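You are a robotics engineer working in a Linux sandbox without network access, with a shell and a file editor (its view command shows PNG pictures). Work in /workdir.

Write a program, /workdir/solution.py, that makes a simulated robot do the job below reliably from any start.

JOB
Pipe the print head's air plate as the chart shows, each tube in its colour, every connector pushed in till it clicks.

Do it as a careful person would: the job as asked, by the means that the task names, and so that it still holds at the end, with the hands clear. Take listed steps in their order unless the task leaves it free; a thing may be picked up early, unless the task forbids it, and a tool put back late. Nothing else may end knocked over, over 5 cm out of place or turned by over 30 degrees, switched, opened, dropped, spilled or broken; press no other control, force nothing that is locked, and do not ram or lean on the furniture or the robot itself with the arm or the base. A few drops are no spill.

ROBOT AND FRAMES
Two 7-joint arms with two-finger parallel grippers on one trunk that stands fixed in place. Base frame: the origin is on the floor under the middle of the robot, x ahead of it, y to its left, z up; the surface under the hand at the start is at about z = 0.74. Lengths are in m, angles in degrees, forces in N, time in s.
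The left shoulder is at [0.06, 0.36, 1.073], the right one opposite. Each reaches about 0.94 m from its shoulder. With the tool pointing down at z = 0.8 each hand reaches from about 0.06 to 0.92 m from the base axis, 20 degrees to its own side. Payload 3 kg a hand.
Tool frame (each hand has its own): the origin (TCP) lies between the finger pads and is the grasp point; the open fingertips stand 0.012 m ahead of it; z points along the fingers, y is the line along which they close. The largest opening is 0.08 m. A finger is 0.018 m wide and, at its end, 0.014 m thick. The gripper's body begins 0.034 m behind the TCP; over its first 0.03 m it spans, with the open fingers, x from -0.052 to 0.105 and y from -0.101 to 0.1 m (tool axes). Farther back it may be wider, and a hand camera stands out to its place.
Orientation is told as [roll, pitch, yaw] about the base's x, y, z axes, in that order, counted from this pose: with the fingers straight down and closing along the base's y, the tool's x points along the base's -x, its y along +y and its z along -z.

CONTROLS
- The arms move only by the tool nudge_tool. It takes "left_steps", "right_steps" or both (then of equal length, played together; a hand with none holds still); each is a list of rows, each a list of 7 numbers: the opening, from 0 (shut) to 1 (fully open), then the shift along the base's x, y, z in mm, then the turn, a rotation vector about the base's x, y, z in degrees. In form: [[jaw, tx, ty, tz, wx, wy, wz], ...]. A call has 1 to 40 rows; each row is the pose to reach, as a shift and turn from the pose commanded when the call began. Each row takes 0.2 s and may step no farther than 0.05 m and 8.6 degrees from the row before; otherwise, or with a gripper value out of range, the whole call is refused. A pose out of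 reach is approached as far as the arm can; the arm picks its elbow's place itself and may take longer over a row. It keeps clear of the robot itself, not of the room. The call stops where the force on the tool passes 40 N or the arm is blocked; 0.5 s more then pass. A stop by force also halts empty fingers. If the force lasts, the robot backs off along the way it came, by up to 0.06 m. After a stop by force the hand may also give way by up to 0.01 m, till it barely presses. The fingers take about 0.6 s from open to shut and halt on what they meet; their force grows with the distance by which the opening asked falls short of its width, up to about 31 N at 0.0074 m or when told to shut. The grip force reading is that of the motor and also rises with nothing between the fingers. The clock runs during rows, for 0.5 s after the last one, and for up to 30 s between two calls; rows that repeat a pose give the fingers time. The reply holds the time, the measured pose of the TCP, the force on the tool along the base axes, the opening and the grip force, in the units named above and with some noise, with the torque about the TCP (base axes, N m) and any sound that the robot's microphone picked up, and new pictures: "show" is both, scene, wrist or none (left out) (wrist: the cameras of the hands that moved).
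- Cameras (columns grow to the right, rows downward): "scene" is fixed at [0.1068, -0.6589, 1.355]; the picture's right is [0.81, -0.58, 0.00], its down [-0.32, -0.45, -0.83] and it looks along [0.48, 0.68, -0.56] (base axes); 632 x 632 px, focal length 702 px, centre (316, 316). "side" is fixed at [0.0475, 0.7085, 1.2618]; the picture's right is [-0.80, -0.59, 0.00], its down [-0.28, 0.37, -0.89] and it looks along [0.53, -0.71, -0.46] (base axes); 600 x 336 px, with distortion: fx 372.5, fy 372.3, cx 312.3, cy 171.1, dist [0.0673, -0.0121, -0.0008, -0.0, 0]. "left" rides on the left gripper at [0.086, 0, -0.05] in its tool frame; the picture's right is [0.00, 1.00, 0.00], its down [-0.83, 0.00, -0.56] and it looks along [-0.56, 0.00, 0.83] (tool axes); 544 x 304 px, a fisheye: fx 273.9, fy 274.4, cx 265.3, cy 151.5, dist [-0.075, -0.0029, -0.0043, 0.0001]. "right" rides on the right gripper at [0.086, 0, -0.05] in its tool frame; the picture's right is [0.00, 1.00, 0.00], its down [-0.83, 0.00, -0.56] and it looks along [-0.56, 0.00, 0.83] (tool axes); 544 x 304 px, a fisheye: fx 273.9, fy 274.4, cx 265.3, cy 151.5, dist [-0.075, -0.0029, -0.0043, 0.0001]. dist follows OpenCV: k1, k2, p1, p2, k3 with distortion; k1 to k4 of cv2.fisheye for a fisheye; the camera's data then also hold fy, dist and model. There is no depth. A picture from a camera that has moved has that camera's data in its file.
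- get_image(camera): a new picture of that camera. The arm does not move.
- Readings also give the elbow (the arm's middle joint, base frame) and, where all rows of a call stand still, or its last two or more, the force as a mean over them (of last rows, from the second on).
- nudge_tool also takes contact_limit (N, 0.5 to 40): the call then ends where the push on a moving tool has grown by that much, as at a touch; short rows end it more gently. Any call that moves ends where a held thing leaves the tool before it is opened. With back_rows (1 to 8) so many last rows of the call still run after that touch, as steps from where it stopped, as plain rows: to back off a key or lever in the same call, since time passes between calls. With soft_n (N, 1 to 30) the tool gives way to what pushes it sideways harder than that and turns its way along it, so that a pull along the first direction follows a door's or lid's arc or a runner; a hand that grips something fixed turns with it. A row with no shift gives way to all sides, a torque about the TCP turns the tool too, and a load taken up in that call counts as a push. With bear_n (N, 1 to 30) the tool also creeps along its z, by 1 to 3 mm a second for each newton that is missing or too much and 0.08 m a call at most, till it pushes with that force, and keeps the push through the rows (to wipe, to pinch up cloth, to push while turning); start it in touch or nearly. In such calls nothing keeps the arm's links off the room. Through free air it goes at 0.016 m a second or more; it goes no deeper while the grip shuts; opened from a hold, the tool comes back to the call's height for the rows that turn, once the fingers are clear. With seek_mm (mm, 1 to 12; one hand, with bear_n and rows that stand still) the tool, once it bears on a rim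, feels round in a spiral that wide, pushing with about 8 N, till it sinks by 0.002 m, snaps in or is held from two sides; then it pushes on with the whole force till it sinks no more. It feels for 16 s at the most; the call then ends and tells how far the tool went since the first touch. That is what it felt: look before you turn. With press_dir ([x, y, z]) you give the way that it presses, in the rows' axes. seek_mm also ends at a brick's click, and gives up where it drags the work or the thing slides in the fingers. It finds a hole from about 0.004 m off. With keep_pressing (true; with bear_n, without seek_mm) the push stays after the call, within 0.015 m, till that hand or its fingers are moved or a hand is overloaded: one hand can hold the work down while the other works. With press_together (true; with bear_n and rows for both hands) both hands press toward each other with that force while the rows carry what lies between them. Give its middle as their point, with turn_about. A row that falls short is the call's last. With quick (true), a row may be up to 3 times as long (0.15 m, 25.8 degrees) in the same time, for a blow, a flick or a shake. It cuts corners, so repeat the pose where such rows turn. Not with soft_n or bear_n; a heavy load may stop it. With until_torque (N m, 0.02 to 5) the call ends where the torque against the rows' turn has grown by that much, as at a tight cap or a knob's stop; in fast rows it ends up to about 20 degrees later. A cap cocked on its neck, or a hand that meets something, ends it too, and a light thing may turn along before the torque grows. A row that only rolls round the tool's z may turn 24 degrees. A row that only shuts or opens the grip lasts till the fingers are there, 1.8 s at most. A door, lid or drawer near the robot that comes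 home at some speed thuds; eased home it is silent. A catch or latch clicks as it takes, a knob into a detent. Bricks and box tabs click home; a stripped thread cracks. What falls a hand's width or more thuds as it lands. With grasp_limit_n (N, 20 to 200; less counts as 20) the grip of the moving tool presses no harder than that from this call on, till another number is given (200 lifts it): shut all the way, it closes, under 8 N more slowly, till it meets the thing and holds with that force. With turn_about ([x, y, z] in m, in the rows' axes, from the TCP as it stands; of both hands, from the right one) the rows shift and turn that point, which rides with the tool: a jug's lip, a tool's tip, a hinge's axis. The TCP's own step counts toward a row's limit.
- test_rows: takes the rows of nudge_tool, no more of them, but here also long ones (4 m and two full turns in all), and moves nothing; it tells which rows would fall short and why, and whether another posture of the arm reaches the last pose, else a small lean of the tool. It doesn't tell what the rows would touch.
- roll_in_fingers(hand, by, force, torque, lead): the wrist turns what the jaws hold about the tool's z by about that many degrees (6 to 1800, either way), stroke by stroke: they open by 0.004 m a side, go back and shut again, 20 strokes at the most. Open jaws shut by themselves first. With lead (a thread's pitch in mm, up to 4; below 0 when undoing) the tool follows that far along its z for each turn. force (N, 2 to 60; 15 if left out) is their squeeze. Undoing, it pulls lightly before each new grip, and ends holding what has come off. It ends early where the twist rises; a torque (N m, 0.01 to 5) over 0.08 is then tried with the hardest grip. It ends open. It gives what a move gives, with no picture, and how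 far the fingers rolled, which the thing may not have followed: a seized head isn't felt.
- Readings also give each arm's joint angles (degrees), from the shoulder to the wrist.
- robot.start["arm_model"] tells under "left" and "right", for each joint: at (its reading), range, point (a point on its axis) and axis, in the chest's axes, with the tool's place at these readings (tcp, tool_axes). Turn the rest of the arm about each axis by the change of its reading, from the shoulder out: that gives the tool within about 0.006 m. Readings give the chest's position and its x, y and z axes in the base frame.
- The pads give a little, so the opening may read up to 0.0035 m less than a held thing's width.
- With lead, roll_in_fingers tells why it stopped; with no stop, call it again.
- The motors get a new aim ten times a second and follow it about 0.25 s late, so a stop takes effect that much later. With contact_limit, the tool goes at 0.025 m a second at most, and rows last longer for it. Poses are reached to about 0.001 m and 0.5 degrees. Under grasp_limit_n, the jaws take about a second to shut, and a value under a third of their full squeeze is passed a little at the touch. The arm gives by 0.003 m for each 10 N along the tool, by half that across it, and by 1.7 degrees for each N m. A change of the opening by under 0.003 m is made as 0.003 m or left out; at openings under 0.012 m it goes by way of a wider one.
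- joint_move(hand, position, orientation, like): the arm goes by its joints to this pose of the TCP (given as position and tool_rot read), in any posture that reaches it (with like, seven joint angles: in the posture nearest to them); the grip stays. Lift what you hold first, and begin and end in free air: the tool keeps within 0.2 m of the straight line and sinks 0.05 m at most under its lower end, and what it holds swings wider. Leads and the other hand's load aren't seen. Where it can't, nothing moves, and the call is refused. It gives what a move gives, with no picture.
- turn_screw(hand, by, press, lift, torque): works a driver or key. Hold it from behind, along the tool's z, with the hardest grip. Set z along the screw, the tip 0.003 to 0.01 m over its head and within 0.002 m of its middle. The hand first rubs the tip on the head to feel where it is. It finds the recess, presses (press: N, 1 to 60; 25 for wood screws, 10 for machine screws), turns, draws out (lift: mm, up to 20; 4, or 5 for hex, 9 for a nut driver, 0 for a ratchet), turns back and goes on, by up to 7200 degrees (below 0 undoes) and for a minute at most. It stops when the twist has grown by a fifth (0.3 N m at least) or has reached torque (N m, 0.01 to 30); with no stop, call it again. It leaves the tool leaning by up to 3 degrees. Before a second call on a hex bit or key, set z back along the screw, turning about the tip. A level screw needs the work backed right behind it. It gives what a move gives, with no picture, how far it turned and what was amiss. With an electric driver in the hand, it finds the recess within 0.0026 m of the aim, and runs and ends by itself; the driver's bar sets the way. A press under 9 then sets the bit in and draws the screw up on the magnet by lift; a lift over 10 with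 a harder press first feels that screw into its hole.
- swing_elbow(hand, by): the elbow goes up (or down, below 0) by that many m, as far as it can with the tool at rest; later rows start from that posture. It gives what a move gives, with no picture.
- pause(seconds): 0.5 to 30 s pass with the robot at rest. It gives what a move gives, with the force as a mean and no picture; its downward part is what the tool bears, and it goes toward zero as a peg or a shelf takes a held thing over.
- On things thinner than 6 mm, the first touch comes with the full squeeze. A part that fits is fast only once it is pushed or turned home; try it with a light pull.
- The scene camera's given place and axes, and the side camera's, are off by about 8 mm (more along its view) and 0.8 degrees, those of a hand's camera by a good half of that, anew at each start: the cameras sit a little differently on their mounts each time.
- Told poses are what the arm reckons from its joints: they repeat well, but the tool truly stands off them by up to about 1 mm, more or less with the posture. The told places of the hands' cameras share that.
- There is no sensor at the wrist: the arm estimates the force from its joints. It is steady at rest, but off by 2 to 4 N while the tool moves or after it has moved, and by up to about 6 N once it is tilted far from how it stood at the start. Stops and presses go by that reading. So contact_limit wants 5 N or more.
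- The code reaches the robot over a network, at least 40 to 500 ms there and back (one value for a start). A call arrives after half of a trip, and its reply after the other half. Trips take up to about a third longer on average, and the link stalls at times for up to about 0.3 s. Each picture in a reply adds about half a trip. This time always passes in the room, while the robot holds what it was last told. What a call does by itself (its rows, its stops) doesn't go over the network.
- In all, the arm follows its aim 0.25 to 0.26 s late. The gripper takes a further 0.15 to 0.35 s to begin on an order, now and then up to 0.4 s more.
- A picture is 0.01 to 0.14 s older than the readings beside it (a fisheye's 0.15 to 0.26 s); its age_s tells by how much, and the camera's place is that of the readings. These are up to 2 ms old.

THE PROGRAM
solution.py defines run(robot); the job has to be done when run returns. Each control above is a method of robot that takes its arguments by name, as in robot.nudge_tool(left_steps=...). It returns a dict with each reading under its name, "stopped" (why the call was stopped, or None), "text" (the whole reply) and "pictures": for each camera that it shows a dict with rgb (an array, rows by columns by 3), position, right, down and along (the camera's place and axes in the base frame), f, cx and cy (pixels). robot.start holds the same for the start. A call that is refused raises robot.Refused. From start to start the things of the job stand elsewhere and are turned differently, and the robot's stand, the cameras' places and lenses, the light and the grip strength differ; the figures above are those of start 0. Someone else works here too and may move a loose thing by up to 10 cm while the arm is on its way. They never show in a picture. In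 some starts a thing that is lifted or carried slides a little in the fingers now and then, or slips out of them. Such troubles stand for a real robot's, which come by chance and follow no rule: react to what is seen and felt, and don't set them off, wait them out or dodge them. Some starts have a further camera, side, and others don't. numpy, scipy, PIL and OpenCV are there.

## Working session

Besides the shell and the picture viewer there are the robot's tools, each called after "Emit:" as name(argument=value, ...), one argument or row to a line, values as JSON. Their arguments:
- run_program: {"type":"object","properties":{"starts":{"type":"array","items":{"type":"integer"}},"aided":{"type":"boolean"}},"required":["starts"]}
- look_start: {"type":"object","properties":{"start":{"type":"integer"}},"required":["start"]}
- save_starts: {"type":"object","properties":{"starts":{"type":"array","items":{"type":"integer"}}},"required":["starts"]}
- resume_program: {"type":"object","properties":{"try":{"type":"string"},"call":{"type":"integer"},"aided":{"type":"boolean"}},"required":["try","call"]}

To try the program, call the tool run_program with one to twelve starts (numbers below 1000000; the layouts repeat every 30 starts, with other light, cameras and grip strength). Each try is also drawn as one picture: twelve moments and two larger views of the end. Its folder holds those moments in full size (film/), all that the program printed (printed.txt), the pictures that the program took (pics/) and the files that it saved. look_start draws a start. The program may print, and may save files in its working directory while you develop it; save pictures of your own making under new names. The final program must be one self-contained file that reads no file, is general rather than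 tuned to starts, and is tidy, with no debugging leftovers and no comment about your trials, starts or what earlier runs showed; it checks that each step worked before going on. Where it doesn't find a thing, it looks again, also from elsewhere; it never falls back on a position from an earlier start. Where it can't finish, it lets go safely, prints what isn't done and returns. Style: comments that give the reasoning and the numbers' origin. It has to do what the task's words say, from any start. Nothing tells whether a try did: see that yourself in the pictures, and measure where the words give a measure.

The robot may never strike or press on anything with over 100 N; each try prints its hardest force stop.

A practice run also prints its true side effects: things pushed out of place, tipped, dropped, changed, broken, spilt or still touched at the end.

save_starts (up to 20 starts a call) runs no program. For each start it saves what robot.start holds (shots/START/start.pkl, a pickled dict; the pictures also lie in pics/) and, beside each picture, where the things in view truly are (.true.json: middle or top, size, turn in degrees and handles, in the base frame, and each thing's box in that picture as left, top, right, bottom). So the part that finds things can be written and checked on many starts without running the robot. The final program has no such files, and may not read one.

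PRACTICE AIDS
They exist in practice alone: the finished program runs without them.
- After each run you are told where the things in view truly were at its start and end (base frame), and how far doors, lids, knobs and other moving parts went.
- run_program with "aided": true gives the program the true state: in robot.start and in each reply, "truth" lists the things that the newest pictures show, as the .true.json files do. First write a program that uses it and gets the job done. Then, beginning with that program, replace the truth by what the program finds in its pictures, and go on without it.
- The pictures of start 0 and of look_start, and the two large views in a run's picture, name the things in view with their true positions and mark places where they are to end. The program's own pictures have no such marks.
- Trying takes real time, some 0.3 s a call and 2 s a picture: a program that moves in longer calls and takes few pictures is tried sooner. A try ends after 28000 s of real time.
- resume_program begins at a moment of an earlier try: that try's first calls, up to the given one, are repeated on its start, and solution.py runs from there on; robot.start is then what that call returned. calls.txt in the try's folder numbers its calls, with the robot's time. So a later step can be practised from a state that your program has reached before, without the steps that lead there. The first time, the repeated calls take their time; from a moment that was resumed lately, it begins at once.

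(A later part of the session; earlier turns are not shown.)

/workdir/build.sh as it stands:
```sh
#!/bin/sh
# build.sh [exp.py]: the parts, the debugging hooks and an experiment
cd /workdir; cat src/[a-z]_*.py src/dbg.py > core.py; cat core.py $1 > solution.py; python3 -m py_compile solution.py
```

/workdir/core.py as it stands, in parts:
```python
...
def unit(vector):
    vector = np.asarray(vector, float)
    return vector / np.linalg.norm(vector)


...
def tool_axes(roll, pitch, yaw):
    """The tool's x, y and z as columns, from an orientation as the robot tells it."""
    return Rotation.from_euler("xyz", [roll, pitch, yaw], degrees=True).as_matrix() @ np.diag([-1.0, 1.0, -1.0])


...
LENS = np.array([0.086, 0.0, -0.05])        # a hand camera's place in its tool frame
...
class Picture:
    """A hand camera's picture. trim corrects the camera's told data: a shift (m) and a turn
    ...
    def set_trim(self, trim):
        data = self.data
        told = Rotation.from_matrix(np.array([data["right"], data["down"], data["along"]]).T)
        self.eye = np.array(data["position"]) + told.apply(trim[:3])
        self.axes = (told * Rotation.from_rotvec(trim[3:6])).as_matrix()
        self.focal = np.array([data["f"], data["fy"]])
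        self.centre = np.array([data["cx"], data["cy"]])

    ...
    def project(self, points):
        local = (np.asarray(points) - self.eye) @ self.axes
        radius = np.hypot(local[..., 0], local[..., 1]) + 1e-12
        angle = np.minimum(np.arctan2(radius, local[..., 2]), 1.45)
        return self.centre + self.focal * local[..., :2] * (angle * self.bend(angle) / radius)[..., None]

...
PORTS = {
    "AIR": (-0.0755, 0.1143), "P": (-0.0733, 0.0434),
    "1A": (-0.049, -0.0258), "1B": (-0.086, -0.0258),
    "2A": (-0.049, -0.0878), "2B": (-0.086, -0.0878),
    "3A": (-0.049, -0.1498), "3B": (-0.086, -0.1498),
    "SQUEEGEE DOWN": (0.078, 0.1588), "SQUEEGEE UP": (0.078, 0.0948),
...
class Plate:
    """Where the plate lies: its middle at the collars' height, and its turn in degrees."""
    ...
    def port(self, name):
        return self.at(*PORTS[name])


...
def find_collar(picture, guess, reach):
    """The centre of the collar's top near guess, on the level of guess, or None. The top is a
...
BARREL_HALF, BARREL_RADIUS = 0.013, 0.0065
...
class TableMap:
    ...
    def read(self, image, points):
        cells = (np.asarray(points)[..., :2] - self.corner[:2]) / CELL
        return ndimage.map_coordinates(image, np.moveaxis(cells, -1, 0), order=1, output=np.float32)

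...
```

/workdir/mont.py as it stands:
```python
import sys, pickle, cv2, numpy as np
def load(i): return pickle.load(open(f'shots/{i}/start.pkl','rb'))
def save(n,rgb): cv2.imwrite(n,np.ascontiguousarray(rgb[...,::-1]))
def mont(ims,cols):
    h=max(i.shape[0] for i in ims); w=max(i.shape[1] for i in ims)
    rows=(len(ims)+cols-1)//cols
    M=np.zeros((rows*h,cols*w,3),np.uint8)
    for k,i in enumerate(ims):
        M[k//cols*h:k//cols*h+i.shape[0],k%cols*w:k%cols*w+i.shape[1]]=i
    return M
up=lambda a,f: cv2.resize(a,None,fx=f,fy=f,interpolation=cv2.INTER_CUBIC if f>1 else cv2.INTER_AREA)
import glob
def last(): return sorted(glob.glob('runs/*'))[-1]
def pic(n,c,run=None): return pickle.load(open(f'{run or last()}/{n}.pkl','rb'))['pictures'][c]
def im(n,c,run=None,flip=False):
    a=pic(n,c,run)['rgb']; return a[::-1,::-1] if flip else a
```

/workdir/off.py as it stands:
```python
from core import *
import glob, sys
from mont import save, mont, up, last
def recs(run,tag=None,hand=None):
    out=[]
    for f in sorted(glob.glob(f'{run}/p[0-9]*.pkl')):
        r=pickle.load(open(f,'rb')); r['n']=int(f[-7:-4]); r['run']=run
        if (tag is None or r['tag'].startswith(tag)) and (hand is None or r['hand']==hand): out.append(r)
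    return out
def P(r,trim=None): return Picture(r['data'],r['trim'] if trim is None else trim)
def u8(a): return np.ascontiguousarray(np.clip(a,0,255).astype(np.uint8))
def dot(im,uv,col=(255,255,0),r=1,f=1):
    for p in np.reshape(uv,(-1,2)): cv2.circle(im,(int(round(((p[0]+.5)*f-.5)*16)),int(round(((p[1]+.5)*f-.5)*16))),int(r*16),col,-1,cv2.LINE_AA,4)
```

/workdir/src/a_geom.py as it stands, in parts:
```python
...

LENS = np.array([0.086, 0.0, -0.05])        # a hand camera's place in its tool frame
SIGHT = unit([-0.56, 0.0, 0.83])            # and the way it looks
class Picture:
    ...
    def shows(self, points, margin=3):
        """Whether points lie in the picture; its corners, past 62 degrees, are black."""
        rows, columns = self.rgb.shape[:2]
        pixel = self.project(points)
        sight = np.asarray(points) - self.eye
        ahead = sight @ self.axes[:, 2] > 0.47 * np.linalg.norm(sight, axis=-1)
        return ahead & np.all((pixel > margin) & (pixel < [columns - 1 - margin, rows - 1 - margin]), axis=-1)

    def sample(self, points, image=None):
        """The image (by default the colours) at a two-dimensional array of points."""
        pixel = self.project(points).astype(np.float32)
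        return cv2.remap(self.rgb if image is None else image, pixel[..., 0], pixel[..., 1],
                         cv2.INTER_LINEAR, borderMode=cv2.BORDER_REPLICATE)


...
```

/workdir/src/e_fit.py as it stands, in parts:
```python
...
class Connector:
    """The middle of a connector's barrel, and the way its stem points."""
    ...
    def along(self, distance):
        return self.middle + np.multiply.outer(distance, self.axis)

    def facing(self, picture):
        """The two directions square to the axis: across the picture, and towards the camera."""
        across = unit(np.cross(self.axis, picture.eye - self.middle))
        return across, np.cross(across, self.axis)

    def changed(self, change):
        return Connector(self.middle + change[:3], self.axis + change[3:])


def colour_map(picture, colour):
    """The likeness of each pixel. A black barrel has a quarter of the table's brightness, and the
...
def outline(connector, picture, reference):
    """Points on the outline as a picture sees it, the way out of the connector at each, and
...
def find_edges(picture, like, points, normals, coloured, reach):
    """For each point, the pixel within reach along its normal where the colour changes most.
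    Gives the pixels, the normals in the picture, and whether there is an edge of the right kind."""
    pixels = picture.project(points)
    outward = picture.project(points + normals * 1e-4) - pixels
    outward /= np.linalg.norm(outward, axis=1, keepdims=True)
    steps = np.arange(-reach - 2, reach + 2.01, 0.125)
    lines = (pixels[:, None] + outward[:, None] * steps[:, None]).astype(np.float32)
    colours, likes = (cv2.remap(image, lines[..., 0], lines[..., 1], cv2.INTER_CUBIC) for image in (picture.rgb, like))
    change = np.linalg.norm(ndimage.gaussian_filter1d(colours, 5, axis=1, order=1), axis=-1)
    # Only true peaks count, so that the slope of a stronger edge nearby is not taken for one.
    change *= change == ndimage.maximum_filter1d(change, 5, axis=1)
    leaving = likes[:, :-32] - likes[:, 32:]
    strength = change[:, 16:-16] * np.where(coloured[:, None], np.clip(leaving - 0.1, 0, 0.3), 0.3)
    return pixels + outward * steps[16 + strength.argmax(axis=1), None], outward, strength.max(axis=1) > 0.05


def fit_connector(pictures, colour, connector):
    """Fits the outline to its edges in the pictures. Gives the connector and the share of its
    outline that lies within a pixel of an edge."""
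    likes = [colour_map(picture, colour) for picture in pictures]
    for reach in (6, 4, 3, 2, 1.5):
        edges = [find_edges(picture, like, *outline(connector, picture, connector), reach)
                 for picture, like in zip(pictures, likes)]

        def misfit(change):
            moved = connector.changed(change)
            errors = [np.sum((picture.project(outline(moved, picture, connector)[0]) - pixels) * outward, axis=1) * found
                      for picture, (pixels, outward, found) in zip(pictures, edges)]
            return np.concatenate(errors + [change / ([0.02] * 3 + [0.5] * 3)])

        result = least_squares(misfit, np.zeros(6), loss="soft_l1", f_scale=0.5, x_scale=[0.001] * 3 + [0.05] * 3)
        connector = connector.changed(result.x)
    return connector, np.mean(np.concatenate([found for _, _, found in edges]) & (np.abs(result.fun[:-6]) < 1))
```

```bash
cd /workdir && cat > t15.py <<'E'
from off import *
for s in (0,1,2):
  run=f'runs/019_start{s}'; mid,yaw,trim=pickle.load(open(run+'/cal.pkl','rb')); plate=Plate(mid,yaw)
  for h in ('right','left'):
    R=recs(run,'cal',h)+(recs(run,'port',h)); pics=[P(r,trim[h]) for r in R]
    seen=[(p,n,p.project(c)) for p in pics for n in PORTS for c in [find_collar(p,plate.port(n),.003)] if c is not None]
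    def mis(x,k):
        x=np.r_[x,np.zeros(14-len(x))]
        for p in pics:
            p.set_trim(x[4:10]); p.focal=p.focal*(1+x[10]); p.centre=p.centre+x[11:13]
        pl=Plate(x[:3],x[3]); return np.concatenate([p.project(pl.port(n))-uv for p,n,uv in seen]+[.3*x[4:10]/([.005]*3+[.01]*3),.3*x[10:13]/[.02,3,3]])
    for k in (10,11,13):
        x0=np.r_[mid,yaw,trim[h],0,0,0][:k]; r=least_squares(mis,x0,args=(k,),loss='soft_l1',f_scale=.5,x_scale='jac')
        print(s,h,k,len(seen),'rms %.3f'%np.sqrt(np.mean(r.fun**2)),r.x[:3].round(4),(r.x[4:10]*1000).round(1),r.x[10:].round(4))
E
python3 t15.py
```

```text
0 right 10 57 rms 0.163 [0.5798 0.0299 0.7966] [-1.7  3.5 -1.5 -1.7 -7.1 -6.5] []
0 right 11 57 rms 0.162 [0.5798 0.0299 0.7966] [-1.7  3.5 -1.3 -1.6 -7.2 -6.5] [-0.0009]
0 right 13 57 rms 0.162 [0.5798 0.0299 0.7966] [-1.7  3.5 -1.3 -1.2 -8.5 -6.5] [-0.001  -0.3357 -0.1206]
0 left 10 21 rms 0.098 [0.5784 0.0325 0.7962] [ 1.  -2.6  0.5 -3.4 -4.4 -3.3] []
0 left 11 21 rms 0.097 [0.5784 0.0325 0.7961] [ 1.1 -2.6  0.1 -3.3 -4.7 -3.3] [0.0014]
0 left 13 21 rms 0.096 [0.5783 0.0324 0.7961] [ 1.2 -2.6 -0.  -4.6 -4.5 -2.7] [0.0021 0.1318 0.3649]
1 right 10 54 rms 0.392 [ 0.5299 -0.1171  0.7952] [-2.6  0.7 -3.  -1.4 -4.1  0.7] []
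1 right 11 54 rms 0.390 [ 0.5299 -0.1171  0.7952] [-2.6  0.7 -3.1 -1.4 -4.1  0.6] [0.0004]
1 right 13 54 rms 0.386 [ 0.5299 -0.1171  0.7952] [-2.6  0.6 -3.   2.6 -6.2  0.9] [-2.0000e-04 -5.5570e-01 -1.1131e+00]
1 left 10 18 rms 0.114 [ 0.5283 -0.1203  0.7961] [-2.1  4.2 -4.9 -1.2  1.8 -1.2] []
1 left 11 18 rms 0.113 [ 0.5283 -0.1203  0.7961] [-2.2  4.2 -4.4 -1.3  2.1 -1.3] [-0.0015]
1 left 13 18 rms 0.112 [ 0.5283 -0.1203  0.7962] [-2.1  4.  -4.4 -0.3  3.1 -0.6] [-0.0017  0.3392 -0.4035]
2 right 10 56 rms 0.210 [ 0.5294 -0.069   0.7967] [ 1.5 -1.5  2.2 -4.7 -5.1 -8.1] []
2 right 11 56 rms 0.208 [ 0.5294 -0.069   0.7967] [ 1.5 -1.5  2.5 -4.7 -5.  -8. ] [-0.0016]
2 right 13 56 rms 0.205 [ 0.5294 -0.0691  0.7967] [ 1.4 -1.6  2.6 -2.  -2.5 -7.8] [-0.002   0.6622 -0.7861]
2 left 10 25 rms 0.146 [ 0.528  -0.0681  0.7945] [ 3.5  1.3  2.3 -7.7 -3.1  9.4] []
2 left 11 25 rms 0.146 [ 0.528  -0.0681  0.7945] [ 3.5  1.3  2.2 -7.7 -3.2  9.3] [0.0005]
2 left 13 25 rms 0.143 [ 0.528  -0.0681  0.7946] [ 3.4  1.2  2.3 -5.5 -0.9  9.1] [-2.000e-04  4.658e-01 -7.057e-01]
```

```bash
cd /workdir && cat > t16.py <<'E'
from off import *
for s in (0,1):
  run=f'runs/019_start{s}'; mid,yaw,trim=pickle.load(open(run+'/cal.pkl','rb')); plate=Plate(mid,yaw); h='right'
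  for r in recs(run,None,h):
    p=P(r,trim[h]); rep=r['reply']; R=tool_axes(*rep[h+'_tool_rot']); d=r['data']
    e=[p.project(c)-p.project(plate.port(n)) for n in PORTS for c in [find_collar(p,plate.port(n),.003)] if c is not None]
    cam=np.array([d['right'],d['down'],d['along']]).T; nom=R@np.array([[0,1,0],[-.83,0,-.56],[-.56,0,.83]]).T
    print(s,r['n'],r['tag'],len(e),np.mean(e,0).round(2) if e else '',np.std(e,0).round(2) if e else '','lens',((d['position']-np.array(rep[h+'_position']))@R*1000).round(1),Rotation.from_matrix(nom.T@cam).as_rotvec(degrees=True).round(2),d['age_s'])
E
python3 t16.py; head -c 1500 runs/019_start1/calls.txt | tail -c 700
```

```text
0 5 cal 12 [0.   0.01] [0.1  0.12] lens [ 86.   -1.3 -51. ] [-0.34  0.   -0.06] 0.242
0 7 cal 11 [-0.01  0.19] [0.06 0.22] lens [ 85.2  -1.1 -51.3] [-0.25  0.1  -0.05] 0.229
0 9 cal 10 [-0.16  0.03] [0.18 0.09] lens [ 86.4  -1.4 -50.9] [-0.29  0.03  0.01] 0.236
0 11 cal 9 [-0.15  0.24] [0.17 0.15] lens [ 86.9  -1.  -51. ] [-0.29 -0.07 -0.01] 0.222
0 13 cal 11 [ 0.24 -0.48] [0.09 0.15] lens [ 87.6   0.4 -50.6] [-0.16 -0.07 -0.02] 0.216
0 40 hang 0   lens [ 87.4  -0.1 -51.3] [-0.14  0.01 -0.09] 0.21
0 42 hang 0   lens [ 87.4  -0.1 -51.3] [-0.15  0.02 -0.06] 0.237
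0 45 pre 0   lens [ 87.   -0.  -51.4] [-0.17 -0.01 -0.12] 0.229
0 47 held 0   lens [ 87.    0.  -51.5] [-0.17 -0.01 -0.11] 0.21
0 50 port 1 [0.17 0.18] [0. 0.] lens [ 86.9   0.3 -51.6] [-0.21  0.03 -0.05] 0.237
0 52 port 1 [-0.27  0.55] [0. 0.] lens [ 86.9  -0.1 -51.5] [-0.11  0.03 -0.09] 0.224
0 56 hover 0   lens [ 87.1   0.2 -51.6] [-0.14  0.01 -0.11] 0.214
0 59 in 0   lens [ 87.    0.3 -51.5] [-0.21  0.01 -0.1 ] 0.241
0 68 hang 1 [-0.25  0.4 ] [0. 0.] lens [ 87.5  -0.1 -51.5] [-0.2   0.01 -0.06] 0.217
0 70 hang 3 [-0.07 -0.08] [0.17 0.11] lens [ 87.5  -0.  -51.2] [-0.14 -0.08 -0.08] 0.237
0 73 pre 0   lens [ 87.3  -0.  -51.6] [-0.17 -0.07 -0.08] 0.232
0 75 held 0   lens [ 87.2   0.1 -51.7] [-0.15 -0.01 -0.05] 0.211
0 83 port 1 [0.76 0.35] [0. 0.] lens [ 86.8   0.4 -51.9] [-0.16  0.   -0.1 ] 0.221
0 85 port 1 [-0.    1.01] [0. 0.] lens [ 86.8  -0.  -51.5] [-0.16 -0.01 -0.12] 0.238
0 89 hover 0   lens [ 86.9   0.3 -51.5] [-0.12  0.02 -0.1 ] 0.22
0 94 in 0   lens [ 87.1   0.3 -51.5] [-0.17  0.05 -0.09] 0.22
1 5 cal 14 [ 0.09 -0.02] [0.14 0.12] lens [ 85.8   0.7 -50.9] [-0.26  0.1   0.  ] 0.24
1 7 cal 11 [ 0.26 -0.39] [0.18 0.18] lens [ 86.6   1.1 -50.6] [-0.21  0.08  0.1 ] 0.234
1 9 cal 9 [-0.14  0.35] [0.21 0.22] lens [ 85.9   0.6 -51.1] [-0.19  0.09  0.09] 0.238
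1 11 cal 8 [-0.23 -0.12] [0.31 0.12] lens [ 85.5  -0.2 -50.6] [-0.35 -0.02  0.02] 0.252
1 13 cal 11 [-0.13  0.22] [0.11 0.22] lens [ 85.9  -0.9 -51. ] [-0.32 -0.03  0.06] 0.232
1 40 hang 0   lens [ 85.4  -1.1 -50.3] [-0.34  0.01 -0.02] 0.241
1 42 hang 0   lens [ 85.6  -0.8 -50.6] [-0.24 -0.08 -0.04] 0.254
1 45 pre 0   lens [ 85.6  -0.6 -50.5] [-0.32 -0.   -0.06] 0.258
1 47 held 0   lens [ 85.5  -0.6 -50.4] [-0.32  0.   -0.06] 0.262
1 50 port 1 [-1.46  3.13] [0. 0.] lens [ 85.3  -0.9 -50.5] [-0.3  -0.07 -0.04] 0.259
1 52 port 0   lens [ 85.6  -0.4 -50.6] [-0.25 -0.1  -0.05] 0.24
1 56 hover 0   lens [ 85.5  -0.9 -50.4] [-0.27 -0.08 -0.02] 0.25
1 62 in 0   lens [ 85.6  -0.6 -50.4] [-0.25 -0.1  -0.03] 0.249
29 48.5 s nudge_tool
30 50.9 s nudge_tool
31 50.9 s get_image
32 52.4 s nudge_tool
33 54.3 s nudge_tool
34 55.9 s nudge_tool
35 59.6 s nudge_tool
36 61.2 s nudge_tool
37 63.6 s nudge_tool
38 65.6 s pause
39 67.8 s nudge_tool
40 67.9 s get_image
41 69.7 s nudge_tool
42 69.7 s get_image
43 71.3 s nudge_tool
44 73.4 s nudge_tool
45 73.5 s get_image
46 75.3 s nudge_tool
47 75.4 s get_image
48 77.8 s nudge_tool
49 79.9 s nudge_tool
50 80.0 s get_image
51 81.6 s nudge_tool
52 81.7 s get_image
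53 82.7 s nudge_tool
54 84.3 s nudge_tool
55 86.0 s nudge_tool
56 86.1 s get_image
57 86.9 s nudge_tool
58 92.2 s nudge_tool
59 94.5 s nudge_tool
60 95.9 s nudge_tool
61 98.3 s nudge_tool
62 98.3 s get_image
```

```bash
cd /workdir && cat > t17.py <<'E'
from off import *
import copy
NOM=np.array([[0,1,0],[-.829,0,-.559],[-.559,0,.829]]).T
for s in (0,1,2):
  run=f'runs/019_start{s}'; mid,yaw,trim=pickle.load(open(run+'/cal.pkl','rb')); plate=Plate(mid,yaw); h='right'
  R=recs(run,'cal',h)+recs(run,'hang',h)
  base=[[(n,p.project(c)) for n in PORTS for c in [find_collar(p,plate.port(n),.003)] if c is not None] for p in [P(r,trim[h]) for r in R]]
  for mode in 'AB':
    pics=[]
    for r in R:
        d=dict(r['data']); A=tool_axes(*r['reply'][h+'_tool_rot'])
        if mode=='B': d['position']=r['reply'][h+'_position']+A@LENS; d['right'],d['down'],d['along']=(A@NOM).T
        pics.append(Picture(d,np.zeros(6)))
    def mis(x):
        for p in pics: p.set_trim(x[4:10])
        pl=Plate(x[:3],x[3]); return np.concatenate([p.project(pl.port(n))-uv for p,b in zip(pics,base) for n,uv in b]+[.3*x[4:10]/([.005]*3+[.01]*3)])
    r=least_squares(mis,np.r_[mid,yaw,trim[h]],loss='soft_l1',f_scale=.5,x_scale='jac')
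    print(s,mode,'rms %.3f'%np.sqrt(np.mean(r.fun**2)),r.x[:3].round(4),(r.x[4:10]*1000).round(1))
  for r in recs(run,None,h)[::2]:
    A=tool_axes(*r['reply'][h+'_tool_rot']); print('   ',r['n'],((r['data']['position']-(r['reply'][h+'_position']+A@[.086,0,-.051]))*1000).round(1),end='')
  print()
E
python3 t17.py
```

```text
0 A rms 0.155 [0.5798 0.03   0.7965] [-1.6  3.5 -1.5 -1.7 -7.3 -6.5]
0 B rms 0.191 [0.5793 0.0313 0.7963] [-1.8  3.1 -2.3 -8.5 -7.  -6.6]
    5 [ 0.  -1.3  0. ]    9 [-0.1 -1.5  0. ]    13 [ 0.3 -1.6  0.2]    42 [ 0.3 -1.4 -0.4]    47 [ 0.1 -1.1 -0.2]    52 [ 0.5 -0.9 -0.1]    59 [ 0.2 -1.1 -0.2]    70 [ 0.3 -1.5 -0.5]    75 [ 0.2 -1.4 -0. ]    85 [ 0.4 -0.8 -0.1]    94 [ 0.3 -1.2 -0.3]
1 A rms 0.197 [ 0.5299 -0.117   0.7947] [-2.6  0.5 -2.5 -1.6 -4.1  1. ]
1 B rms 0.257 [ 0.5293 -0.1181  0.7944] [-2.9  0.3 -3.2 -7.1 -2.7  3.6]
    5 [ 0.1  0.7 -0.2]    9 [-0.   0.6  0. ]    13 [ 0.8  0.4 -0. ]    42 [ 0.7  0.7 -0.2]    47 [ 0.4  0.8 -0.3]    52 [ 0.2  0.7 -0.1]    62 [ 0.3  0.9 -0.2]
2 A rms 0.200 [ 0.5294 -0.0691  0.7971] [ 1.4 -1.3  1.7 -4.3 -4.8 -8.1]
2 B rms 0.190 [ 0.5295 -0.068   0.7963] [ 1.5 -1.3  1.7 -7.6 -5.4 -7.9]
    5 [-0.3 -1.4  0.1]    9 [-0.6 -1.  -0.1]    13 [ 0.1 -1.5 -0.1]    42 [ 0.1 -1.1 -0.1]    47 [-0.1 -1.  -0.3]    52 [-0.  -0.8 -0.1]    59 [-0.2 -1.  -0.6]    70 [-0.3 -0.7 -0.4]    75 [ 0.2 -0.8 -0.4]    85 [ 0.  -1.1  0. ]    94 [-0.2 -0.9 -0.3]
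```

```bash
cd /workdir && cat > t18.py <<'E'
from off import *
import collections
for run in sorted(glob.glob('runs/01[3-9]*')):
    R=recs(run); print(run,dict(collections.Counter(r['tag'] for r in R)))
E
python3 t18.py; cat runs/019_start0/calls.txt | sed -n '58,59p'; python3 - <<'E'
import sys; sys.path.insert(0,'/workdir')
from off import *
for s,n in((0,59),(0,94),(1,62),(2,59)):
    print([l for l in pickle.load(open(f'/workdir/runs/019_start{s}/p{n:03d}.pkl','rb'))['reply']['text'].splitlines() if 'stop' in l.lower() or 'sank' in l or 'right_ft' in l])
E
```

```text
runs/013_start0 {'first': 1, 'cal': 7, 'table': 2, 'hover': 6, 'hang': 8, 'pre': 4, 'held': 4, 'port': 8, 'in': 4}
runs/014_start0 {'table': 1, 'hover': 1, 'hang': 2, 'probe': 7}
runs/015_start0 {'shape': 2, 'table': 1, 'hover': 1, 'hang': 4, 'pre': 1, 'held': 1}
runs/016_start0 {'table': 1, 'hover': 15, 'hang': 10, 'pre': 5, 'top': 10, 'held': 5, 'back': 4, 'port': 2, 'peck': 14, 'in': 1}
runs/017_start0 {'table': 1, 'hover': 13, 'hang': 10, 'pre': 5, 'held': 5, 'back': 4, 'port': 2, 'peck': 12, 'in': 1}
runs/018_start0 {'hover': 8, 'sought': 8}
runs/019_start0 {'cal': 8, 'table': 1, 'over': 1, 'hang': 4, 'pre': 2, 'held': 2, 'port': 4, 'hover': 2, 'in': 2}
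runs/019_start1 {'cal': 8, 'table': 1, 'over': 1, 'hang': 2, 'pre': 1, 'held': 1, 'port': 2, 'hover': 1, 'in': 1}
runs/019_start2 {'cal': 8, 'table': 1, 'over': 1, 'hang': 4, 'pre': 2, 'held': 2, 'port': 4, 'hover': 2, 'in': 2}
58 101.8 s nudge_tool
59 102.0 s get_image
['right_ft_force: [-1.5, 1.0, -1.3]', 'right_ft_torque: [-0.04, -0.17, 0.12]', 'stopped in row 5 (right hand): it sank and bears again, or is held from two sides; the commanded pose is now the measured one']
['right_ft_force: [-3.2, -3.8, -0.8]', 'right_ft_torque: [0.26, -0.04, -0.1]', 'stops so far: 1, the hardest at 41 N', 'stopped in row 3 (right hand): the force on the tool passed its limit at 41 N (the readings are from after the stop); the commanded pose is now the measured one']
['right_ft_force: [-6.8, -6.1, 28.8]', 'right_ft_torque: [0.29, 0.47, -0.26]', 'stops so far: 1, the hardest at 44 N']
['right_ft_force: [-0.1, 1.3, 1.4]', 'right_ft_torque: [-0.39, -0.38, 0.1]', 'stopped in row 5 (right hand): it sank and bears again, or is held from two sides; the commanded pose is now the measured one']
```

```bash
cd /workdir && python3 - <<'E'
s=open('src/e_fit.py').read()
a=s.index('def fit_connector')
s=s[:a]+'''def fit_connector(pictures, colour, start, leeway=np.diag([0.01] * 3 + [0.25] * 3)):
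    """Fits the outline to its edges in the pictures. The columns of leeway are the likely changes
    from start. Gives the connector and the share of its outline that lies within a pixel of an edge."""
    likes = [colour_map(picture, colour) for picture in pictures]
    connector, state = start, np.zeros(leeway.shape[1])
    for reach in (6, 4, 3, 2, 1.5):
        edges = [find_edges(picture, like, *outline(connector, picture, connector), reach)
                 for picture, like in zip(pictures, likes)]

        def misfit(state):
            moved = start.changed(leeway @ state)
            errors = [np.sum((picture.project(outline(moved, picture, connector)[0]) - pixels) * outward, axis=1) * found
                      for picture, (pixels, outward, found) in zip(pictures, edges)]
            return np.concatenate(errors + [0.5 * state])

        result = least_squares(misfit, state, loss="soft_l1", f_scale=0.5)
        state = result.x
        connector = start.changed(leeway @ state)
    return connector, np.mean(np.concatenate([found for _, _, found in edges]) & (np.abs(result.fun[:-len(state)]) < 1))
'''
s=s.replace('''    return pixels + outward * steps[16 + strength.argmax(axis=1), None], outward, strength.max(axis=1) > 0.05''','''    found = (strength.max(axis=1) > 0.05) & picture.shows(points)
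    return pixels + outward * steps[16 + strength.argmax(axis=1), None], outward, found''')
open('src/e_fit.py','w').write(s)
s=open('src/a_geom.py').read()
s=s.replace("LENS = np.array([0.086, 0.0, -0.05]) ","LENS = np.array([0.086, 0.0, -0.051])")
open('src/a_geom.py','w').write(s)
E
./build.sh; cat > t19.py <<'E'
from off import *
ims=[]
for run in sys.argv[1].split(','):
  for r in recs('runs/'+run,None,'right'):
    if r['tag'] not in('held','hover','port') or r['reply']['right_opening']>.014: continue
    p=P(r); rep=r['reply']; A=tool_axes(*rep['right_tool_rot']); tcp=p.data['position']-A@LENS
    ts=[t for t in r['truth'] or [] if 'connector' in t['name'] and np.linalg.norm(t['centre']-tcp)<.02]
    if not ts: continue
    t=ts[0]; col=t['name'].split()[0]; ax=A@[np.sin(np.radians(38)),0,np.cos(np.radians(38))]; out=np.cross(A[:,1],ax)
    g=Connector(tcp+A@[0,0,.0065],ax)
    # along-axis search
    like=colour_map(p,col); al=np.arange(-.012,.012,.0005); across=g.facing(p)[0]
    prof=lambda d:p.sample(g.along(al+d)[:,None]+np.array([-.0045,-.0035,0,.0035,.0045])[:,None]*across,like).mean(1)
    sc=prof(.011)+prof(.006)-2*prof(.0165); g=Connector(g.along(al[sc.argmax()]),ax)
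    L=np.zeros((6,5)); L[:3,0]=ax*.002; L[:3,1]=out*.003; L[:3,2]=A[:,1]*.0005; L[3:,3]=out*.03; L[3:,4]=A[:,1]*.02
    c,sh=fit_connector([p],col,g,L); B=np.array([ax,out,A[:,1]])
    print(run[-10:],r['n'],r['tag'],col,'fit',(B@(c.middle-tcp)*1000).round(1),'true-fit',(B@(t['centre']-c.middle)*1000).round(1),'%.2f %.2f'%(sh,sc.max()))
    u,v=p.project(c.middle).astype(int); im=up(u8(p.rgb),3); pts=outline(c,p,c); dot(im,p.project(pts[0]),f=3)
    ims.append(im[600:912,(u-35)*3:(u+35)*3][::-1,::-1] if 0 else im[500:912,(u-33)*3:(u+33)*3][::-1,::-1])
save('v/a.png',mont(ims[:12],6))
E
python3 t19.py 019_start0,019_start1,019_start2
```

```text
019_start0 47 held black fit [ 4.2 -4.2  0.8] true-fit [-1.1  0.5 -0.6] 0.57 1.74
019_start0 50 port black fit [ 5.1 -0.4  0.7] true-fit [-1.5 -4.1 -0.4] 0.57 1.80
019_start0 52 port black fit [ 4.9 -2.   0.8] true-fit [-1.3 -2.4 -0.7] 0.55 1.80
019_start0 56 hover black fit [ 5.3 -0.1  0.7] true-fit [-1.7 -4.2 -1.2] 0.53 1.75
019_start0 75 held black fit [-2.9  0.7  0.8] true-fit [-0.3 -5.7  0.1] 0.50 1.77
019_start0 83 port black fit [-2.9 -1.5  0.7] true-fit [-0.6 -3.3 -0.6] 0.54 1.83
019_start0 85 port black fit [-2.9 -0.9  0.8] true-fit [-0.8 -3.9 -1.1] 0.59 1.83
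019_start0 89 hover black fit [-2.7 -2.6  0.7] true-fit [-0.9 -2.7 -0.6] 0.57 1.84
019_start1 47 held black fit [7.  3.  0.9] true-fit [-0.5  0.7 -0.3] 0.47 1.66
019_start1 50 port black fit [ 6.4 -0.3  0.8] true-fit [0.1 3.  0.5] 0.64 1.65
019_start1 52 port black fit [ 6.6 -0.2  0.8] true-fit [0.4 3.6 0.1] 0.55 1.78
019_start1 56 hover black fit [6.7 0.1 0.8] true-fit [ 0.1  2.7 -0. ] 0.59 1.73
019_start2 47 held black fit [ 6.8 -5.9  0.2] true-fit [-1.   0.3 -0.3] 0.64 1.53
019_start2 50 port black fit [ 6.7 -5.7  0.3] true-fit [-0.5  0.3 -0.2] 0.66 1.89
019_start2 52 port black fit [ 4.7 -3.   0.3] true-fit [ 1.  -2.3 -0. ] 0.50 1.93
019_start2 56 hover black fit [ 6.8 -5.9  0.2] true-fit [-0.7  0.6 -0.1] 0.66 1.85
019_start2 75 held black fit [-1.  -1.4  0.3] true-fit [-0.2 -3.3 -0.1] 0.48 1.76
019_start2 83 port black fit [-0.5 -0.8  0.4] true-fit [-0.8 -4.5 -0.4] 0.39 1.82
019_start2 85 port black fit [-0.7 -3.2  0.4] true-fit [-0.4 -1.  -0.4] 0.50 1.86
019_start2 89 hover black fit [-0.8 -2.4  0.3] true-fit [-1.1 -2.1 -0.6] 0.45 1.83
```

View /workdir/v/a.png

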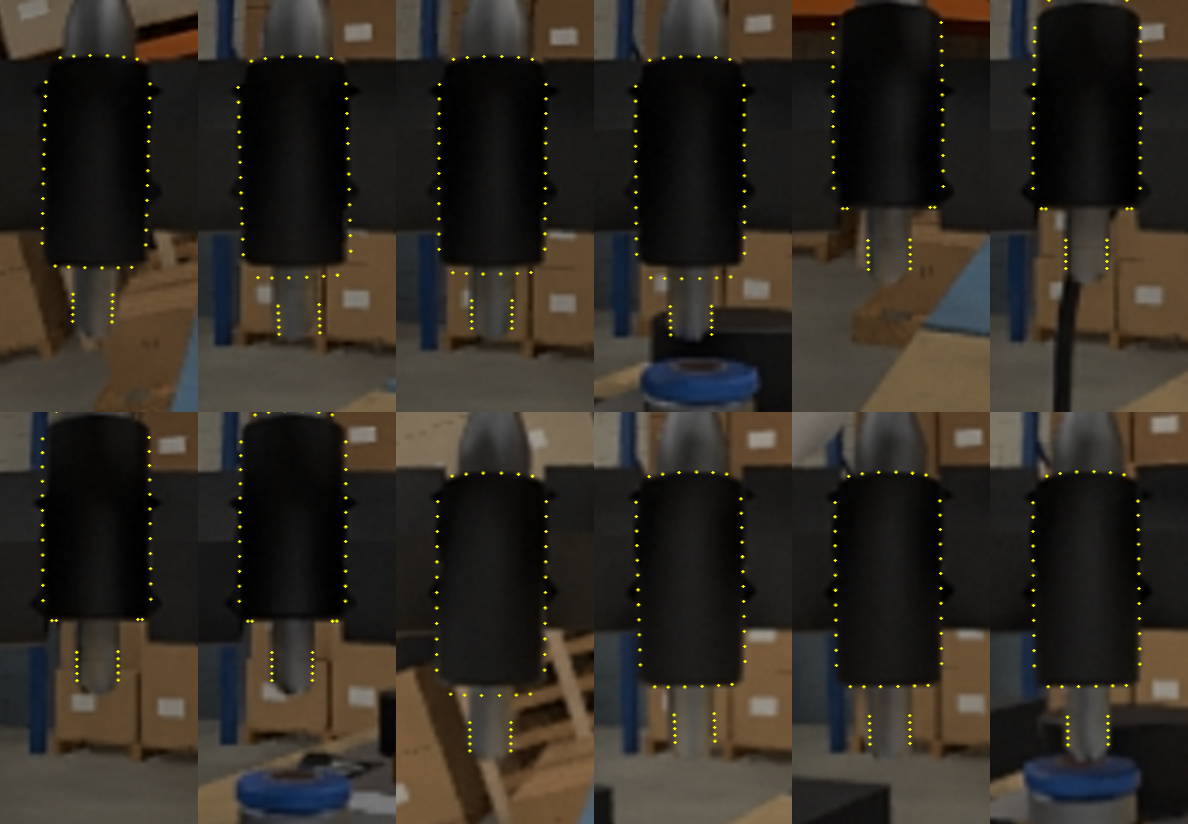

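```bash
cd /workdir && cat >> src/e_fit.py <<'E'


def measure_held(picture, colour, guess, sideways):
    """A connector in the fingers, which keep it in the camera's plane; sideways is that plane's
    normal. The barrel's ends stand out against the metal: where they are gives its height, and
    how long it looks its distance. None if the barrel is not there in full."""
    front = unit(np.cross(sideways, guess.axis))
    front *= np.sign(front @ (picture.eye - guess.middle))
    alongs = np.arange(-0.03, 0.03, 0.0001)
    line = guess.along(alongs) + front * BARREL_RADIUS
    strip = line[:, None] + np.linspace(-0.0012, 0.0012, 5)[:, None] * sideways
    change = np.linalg.norm(ndimage.gaussian_filter1d(picture.sample(strip).mean(axis=1), 3, axis=0, order=1), axis=1)
    change *= (change == ndimage.maximum_filter1d(change, 5)) * picture.shows(line, margin=1)
    like = ndimage.gaussian_filter1d(picture.sample(strip, colour_map(picture, colour)).mean(axis=1), 3)
    rise = np.roll(like, -9) - np.roll(like, 9)
    length = alongs[None, :] - alongs[:, None]
    score = np.outer(change * np.clip(rise - 0.1, 0, 1), change * np.clip(-rise - 0.1, 0, 1))
    score *= np.abs(length - 2 * BARREL_HALF) < 0.003
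    top, bottom = np.unravel_index(score.argmax(), score.shape)
    if score.max() == 0 or like[top:bottom].mean() < 0.5:
        return None
    rims = picture.eye + ((line[top] + line[bottom]) / 2 - picture.eye) * 2 * BARREL_HALF / length[top, bottom]
    return Connector(rims - front * BARREL_RADIUS, guess.axis)
E
./build.sh; cat > t19.py <<'E'
from off import *
for run in sys.argv[1].split(','):
  for r in recs('runs/'+run,None,'right'):
    if r['tag'] not in sys.argv[2].split(',') or r['reply']['right_opening']>.014: continue
    p=P(r); rep=r['reply']; A=tool_axes(*rep['right_tool_rot']); tcp=p.data['position']-A@LENS
    ts=[t for t in r['truth'] or [] if 'connector' in t['name'] and np.linalg.norm(t['centre']-tcp)<.02]
    if not ts: continue
    t=ts[0]; col=t['name'].split()[0]; ax=A@[np.sin(np.radians(38)),0,np.cos(np.radians(38))]; out=np.cross(A[:,1],ax)
    g=Connector(tcp+A@[0,0,.0065],ax); B=np.array([ax,out,A[:,1]])
    c=measure_held(p,col,g,A[:,1])
    print(run[-10:],r['n'],r['tag'],col,*(['fit',(B@(c.middle-tcp)*1000).round(1),'true-fit',(B@(t['centre']-c.middle)*1000).round(1)] if c else [None,(B@(t['centre']-tcp)*1000).round(1)]))
E
python3 t19.py 019_start0,019_start1,019_start2 held,hover,port,in; python3 t19.py 013_start0,016_start0,017_start0,018_start0 held,sought
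```

```text
019_start0 47 held black fit [ 4.3 -4.8  0. ] true-fit [-1.1  1.1  0.2]
019_start0 50 port black fit [ 4.3 -4.4  0. ] true-fit [-0.7 -0.2  0.3]
019_start0 52 port black fit [ 4.5 -4.4  0. ] true-fit [-0.9 -0.   0.1]
019_start0 56 hover black fit [ 4.4 -4.4  0. ] true-fit [-0.8  0.1 -0.5]
019_start0 59 in black fit [ 4.6 -2.5 -0. ] true-fit [-0.7 -2.2 -0.1]
019_start0 75 held black None [-3.2 -4.9  0.8]
019_start0 83 port black None [-3.4 -4.8  0.1]
019_start0 85 port black fit [-2.8 -9.9  0.1] true-fit [-0.9  5.1 -0.4]
019_start0 89 hover black None [-3.6 -5.3  0. ]
019_start0 94 in black None [-3.2 -4.5 -0. ]
019_start1 47 held black fit [ 6.3 -0.7 -0.1] true-fit [0.2 4.4 0.7]
019_start1 50 port black fit [ 6.3 -0.7 -0.1] true-fit [0.2 3.4 1.4]
019_start1 52 port black fit [ 6.4 -0.7 -0.1] true-fit [0.6 4.1 1. ]
019_start1 56 hover black fit [ 6.4 -1.  -0.1] true-fit [0.4 3.8 0.8]
019_start1 62 in black fit [ 6.  -1.  -0.1] true-fit [-0.2  3.8  1.3]
019_start2 47 held black fit [ 7.  -5.1 -0. ] true-fit [-1.2 -0.5 -0.1]
019_start2 50 port black fit [ 6.9 -5.1 -0. ] true-fit [-0.6 -0.3  0.1]
019_start2 52 port black fit [ 6.9 -5.1 -0. ] true-fit [-1.2 -0.2  0.3]
019_start2 56 hover black fit [ 7.  -5.1 -0. ] true-fit [-0.9 -0.2  0.1]
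019_start2 59 in black fit [ 7.2 -4.  -0. ] true-fit [-1.8 -0.9 -0.5]
019_start2 75 held black None [-1.2 -4.8  0.2]
019_start2 83 port black None [-1.3 -5.2 -0.1]
019_start2 85 port black None [-1.1 -4.2 -0.1]
019_start2 89 hover black None [-1.9 -4.4 -0.3]
019_start2 94 in black None [-1.9 -4.3 -0.3]
013_start0 95 held orange fit [  5.1 -14.3   0.2] true-fit [-0.8  1.4  1.2]
013_start0 118 held orange fit [  3.7 -13.8   0.2] true-fit [1.  4.5 0.9]
016_start0 22 held black fit [ 3.9 -8.7  0.1] true-fit [-1.   1.8  0.2]
016_start0 38 held black fit [ 6.1 -8.7  0.1] true-fit [-0.1  0.8 -0.3]
016_start0 54 held black fit [ 1.1 -8.7  0.1] true-fit [0.2 3.  0.8]
016_start0 70 held black fit [ 7.1 -9.1  0.1] true-fit [0.7 2.3 0.5]
016_start0 86 held black fit [ 5.4 -8.3  0.1] true-fit [-0.4  1.6  0.8]
017_start0 20 held black fit [ 6.2 -8.7  0.1] true-fit [-1.3 -0.3  0.9]
017_start0 34 held black fit [ 7.  -6.3  0. ] true-fit [-0.4  0.6  0.1]
017_start0 48 held black fit [ 2.1 -5.9  0. ] true-fit [-0.9 -0.3  0.8]
017_start0 62 held black fit [ 7.3 -7.5  0.1] true-fit [-0.8  0.7  0.6]
017_start0 76 held black fit [ 5.1 -9.1  0.1] true-fit [-0.6 -0.4  0.6]
018_start0 4 sought black fit [ 5.4 -9.5  0.1] true-fit [-0.7  0.2  1.4]
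018_start0 9 sought black fit [ 5.5 -8.3  0.1] true-fit [-0.9 -0.8  0.6]
018_start0 14 sought black fit [ 5.4 -8.3  0.1] true-fit [-0.2 -0.9  0.8]
018_start0 19 sought black fit [ 5.5 -7.1  0.1] true-fit [-0.4 -1.6  1. ]
018_start0 24 sought black fit [ 5.3 -8.7  0.1] true-fit [-0.3 -0.6  1.2]
018_start0 29 sought black fit [ 4.7 -8.7  0.1] true-fit [-0.3  0.9  0.5]
018_start0 34 sought black fit [ 6.7  3.5 -0.2] true-fit [ -2.4 -11.5   1. ]
018_start0 39 sought black fit [ 4.4 -9.1  0.1] true-fit [-0.3  1.4  0.6]
```

```bash
cd /workdir && cat > t20.py <<'E'
from off import *
ims=[]
for s in (0,1,2):
  run=f'runs/019_start{s}'; mid,yaw,trim=pickle.load(open(run+'/cal.pkl','rb')); plate=Plate(mid,yaw)
  for r in recs(run,'port')[:2]+recs(run,'hover')[:1]:
    p=P(r); pt=plate.port('AIR'); uv=p.project(pt); im=up(u8(p.rgb),4); a=np.radians(np.arange(0,360,30))
    dot(im,p.project(pt+.007*np.c_[np.cos(a),np.sin(a),0*a]),f=4); dot(im,uv,(255,0,0),2,4); u,v=(uv*4).astype(int)
    im=np.pad(im,((100,100),(100,100),(0,0))); ims.append(im[v+20:v+180,u:u+200][::-1,::-1]); print(s,r['n'],uv.round(),np.degrees(np.arcsin(unit(p.eye-pt)[2])).round())
save('v/a.png',mont(ims,3))
E
python3 t20.py
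```

```text
0 50 [339.  42.] 40.0
0 52 [203.  38.] 40.0
0 56 [269. 181.] 11.0
1 50 [342.  43.] 40.0
1 52 [204.  43.] 40.0
1 56 [278. 183.] 12.0
2 50 [334.  46.] 39.0
2 52 [193.  44.] 39.0
2 56 [264. 195.] 8.0
```

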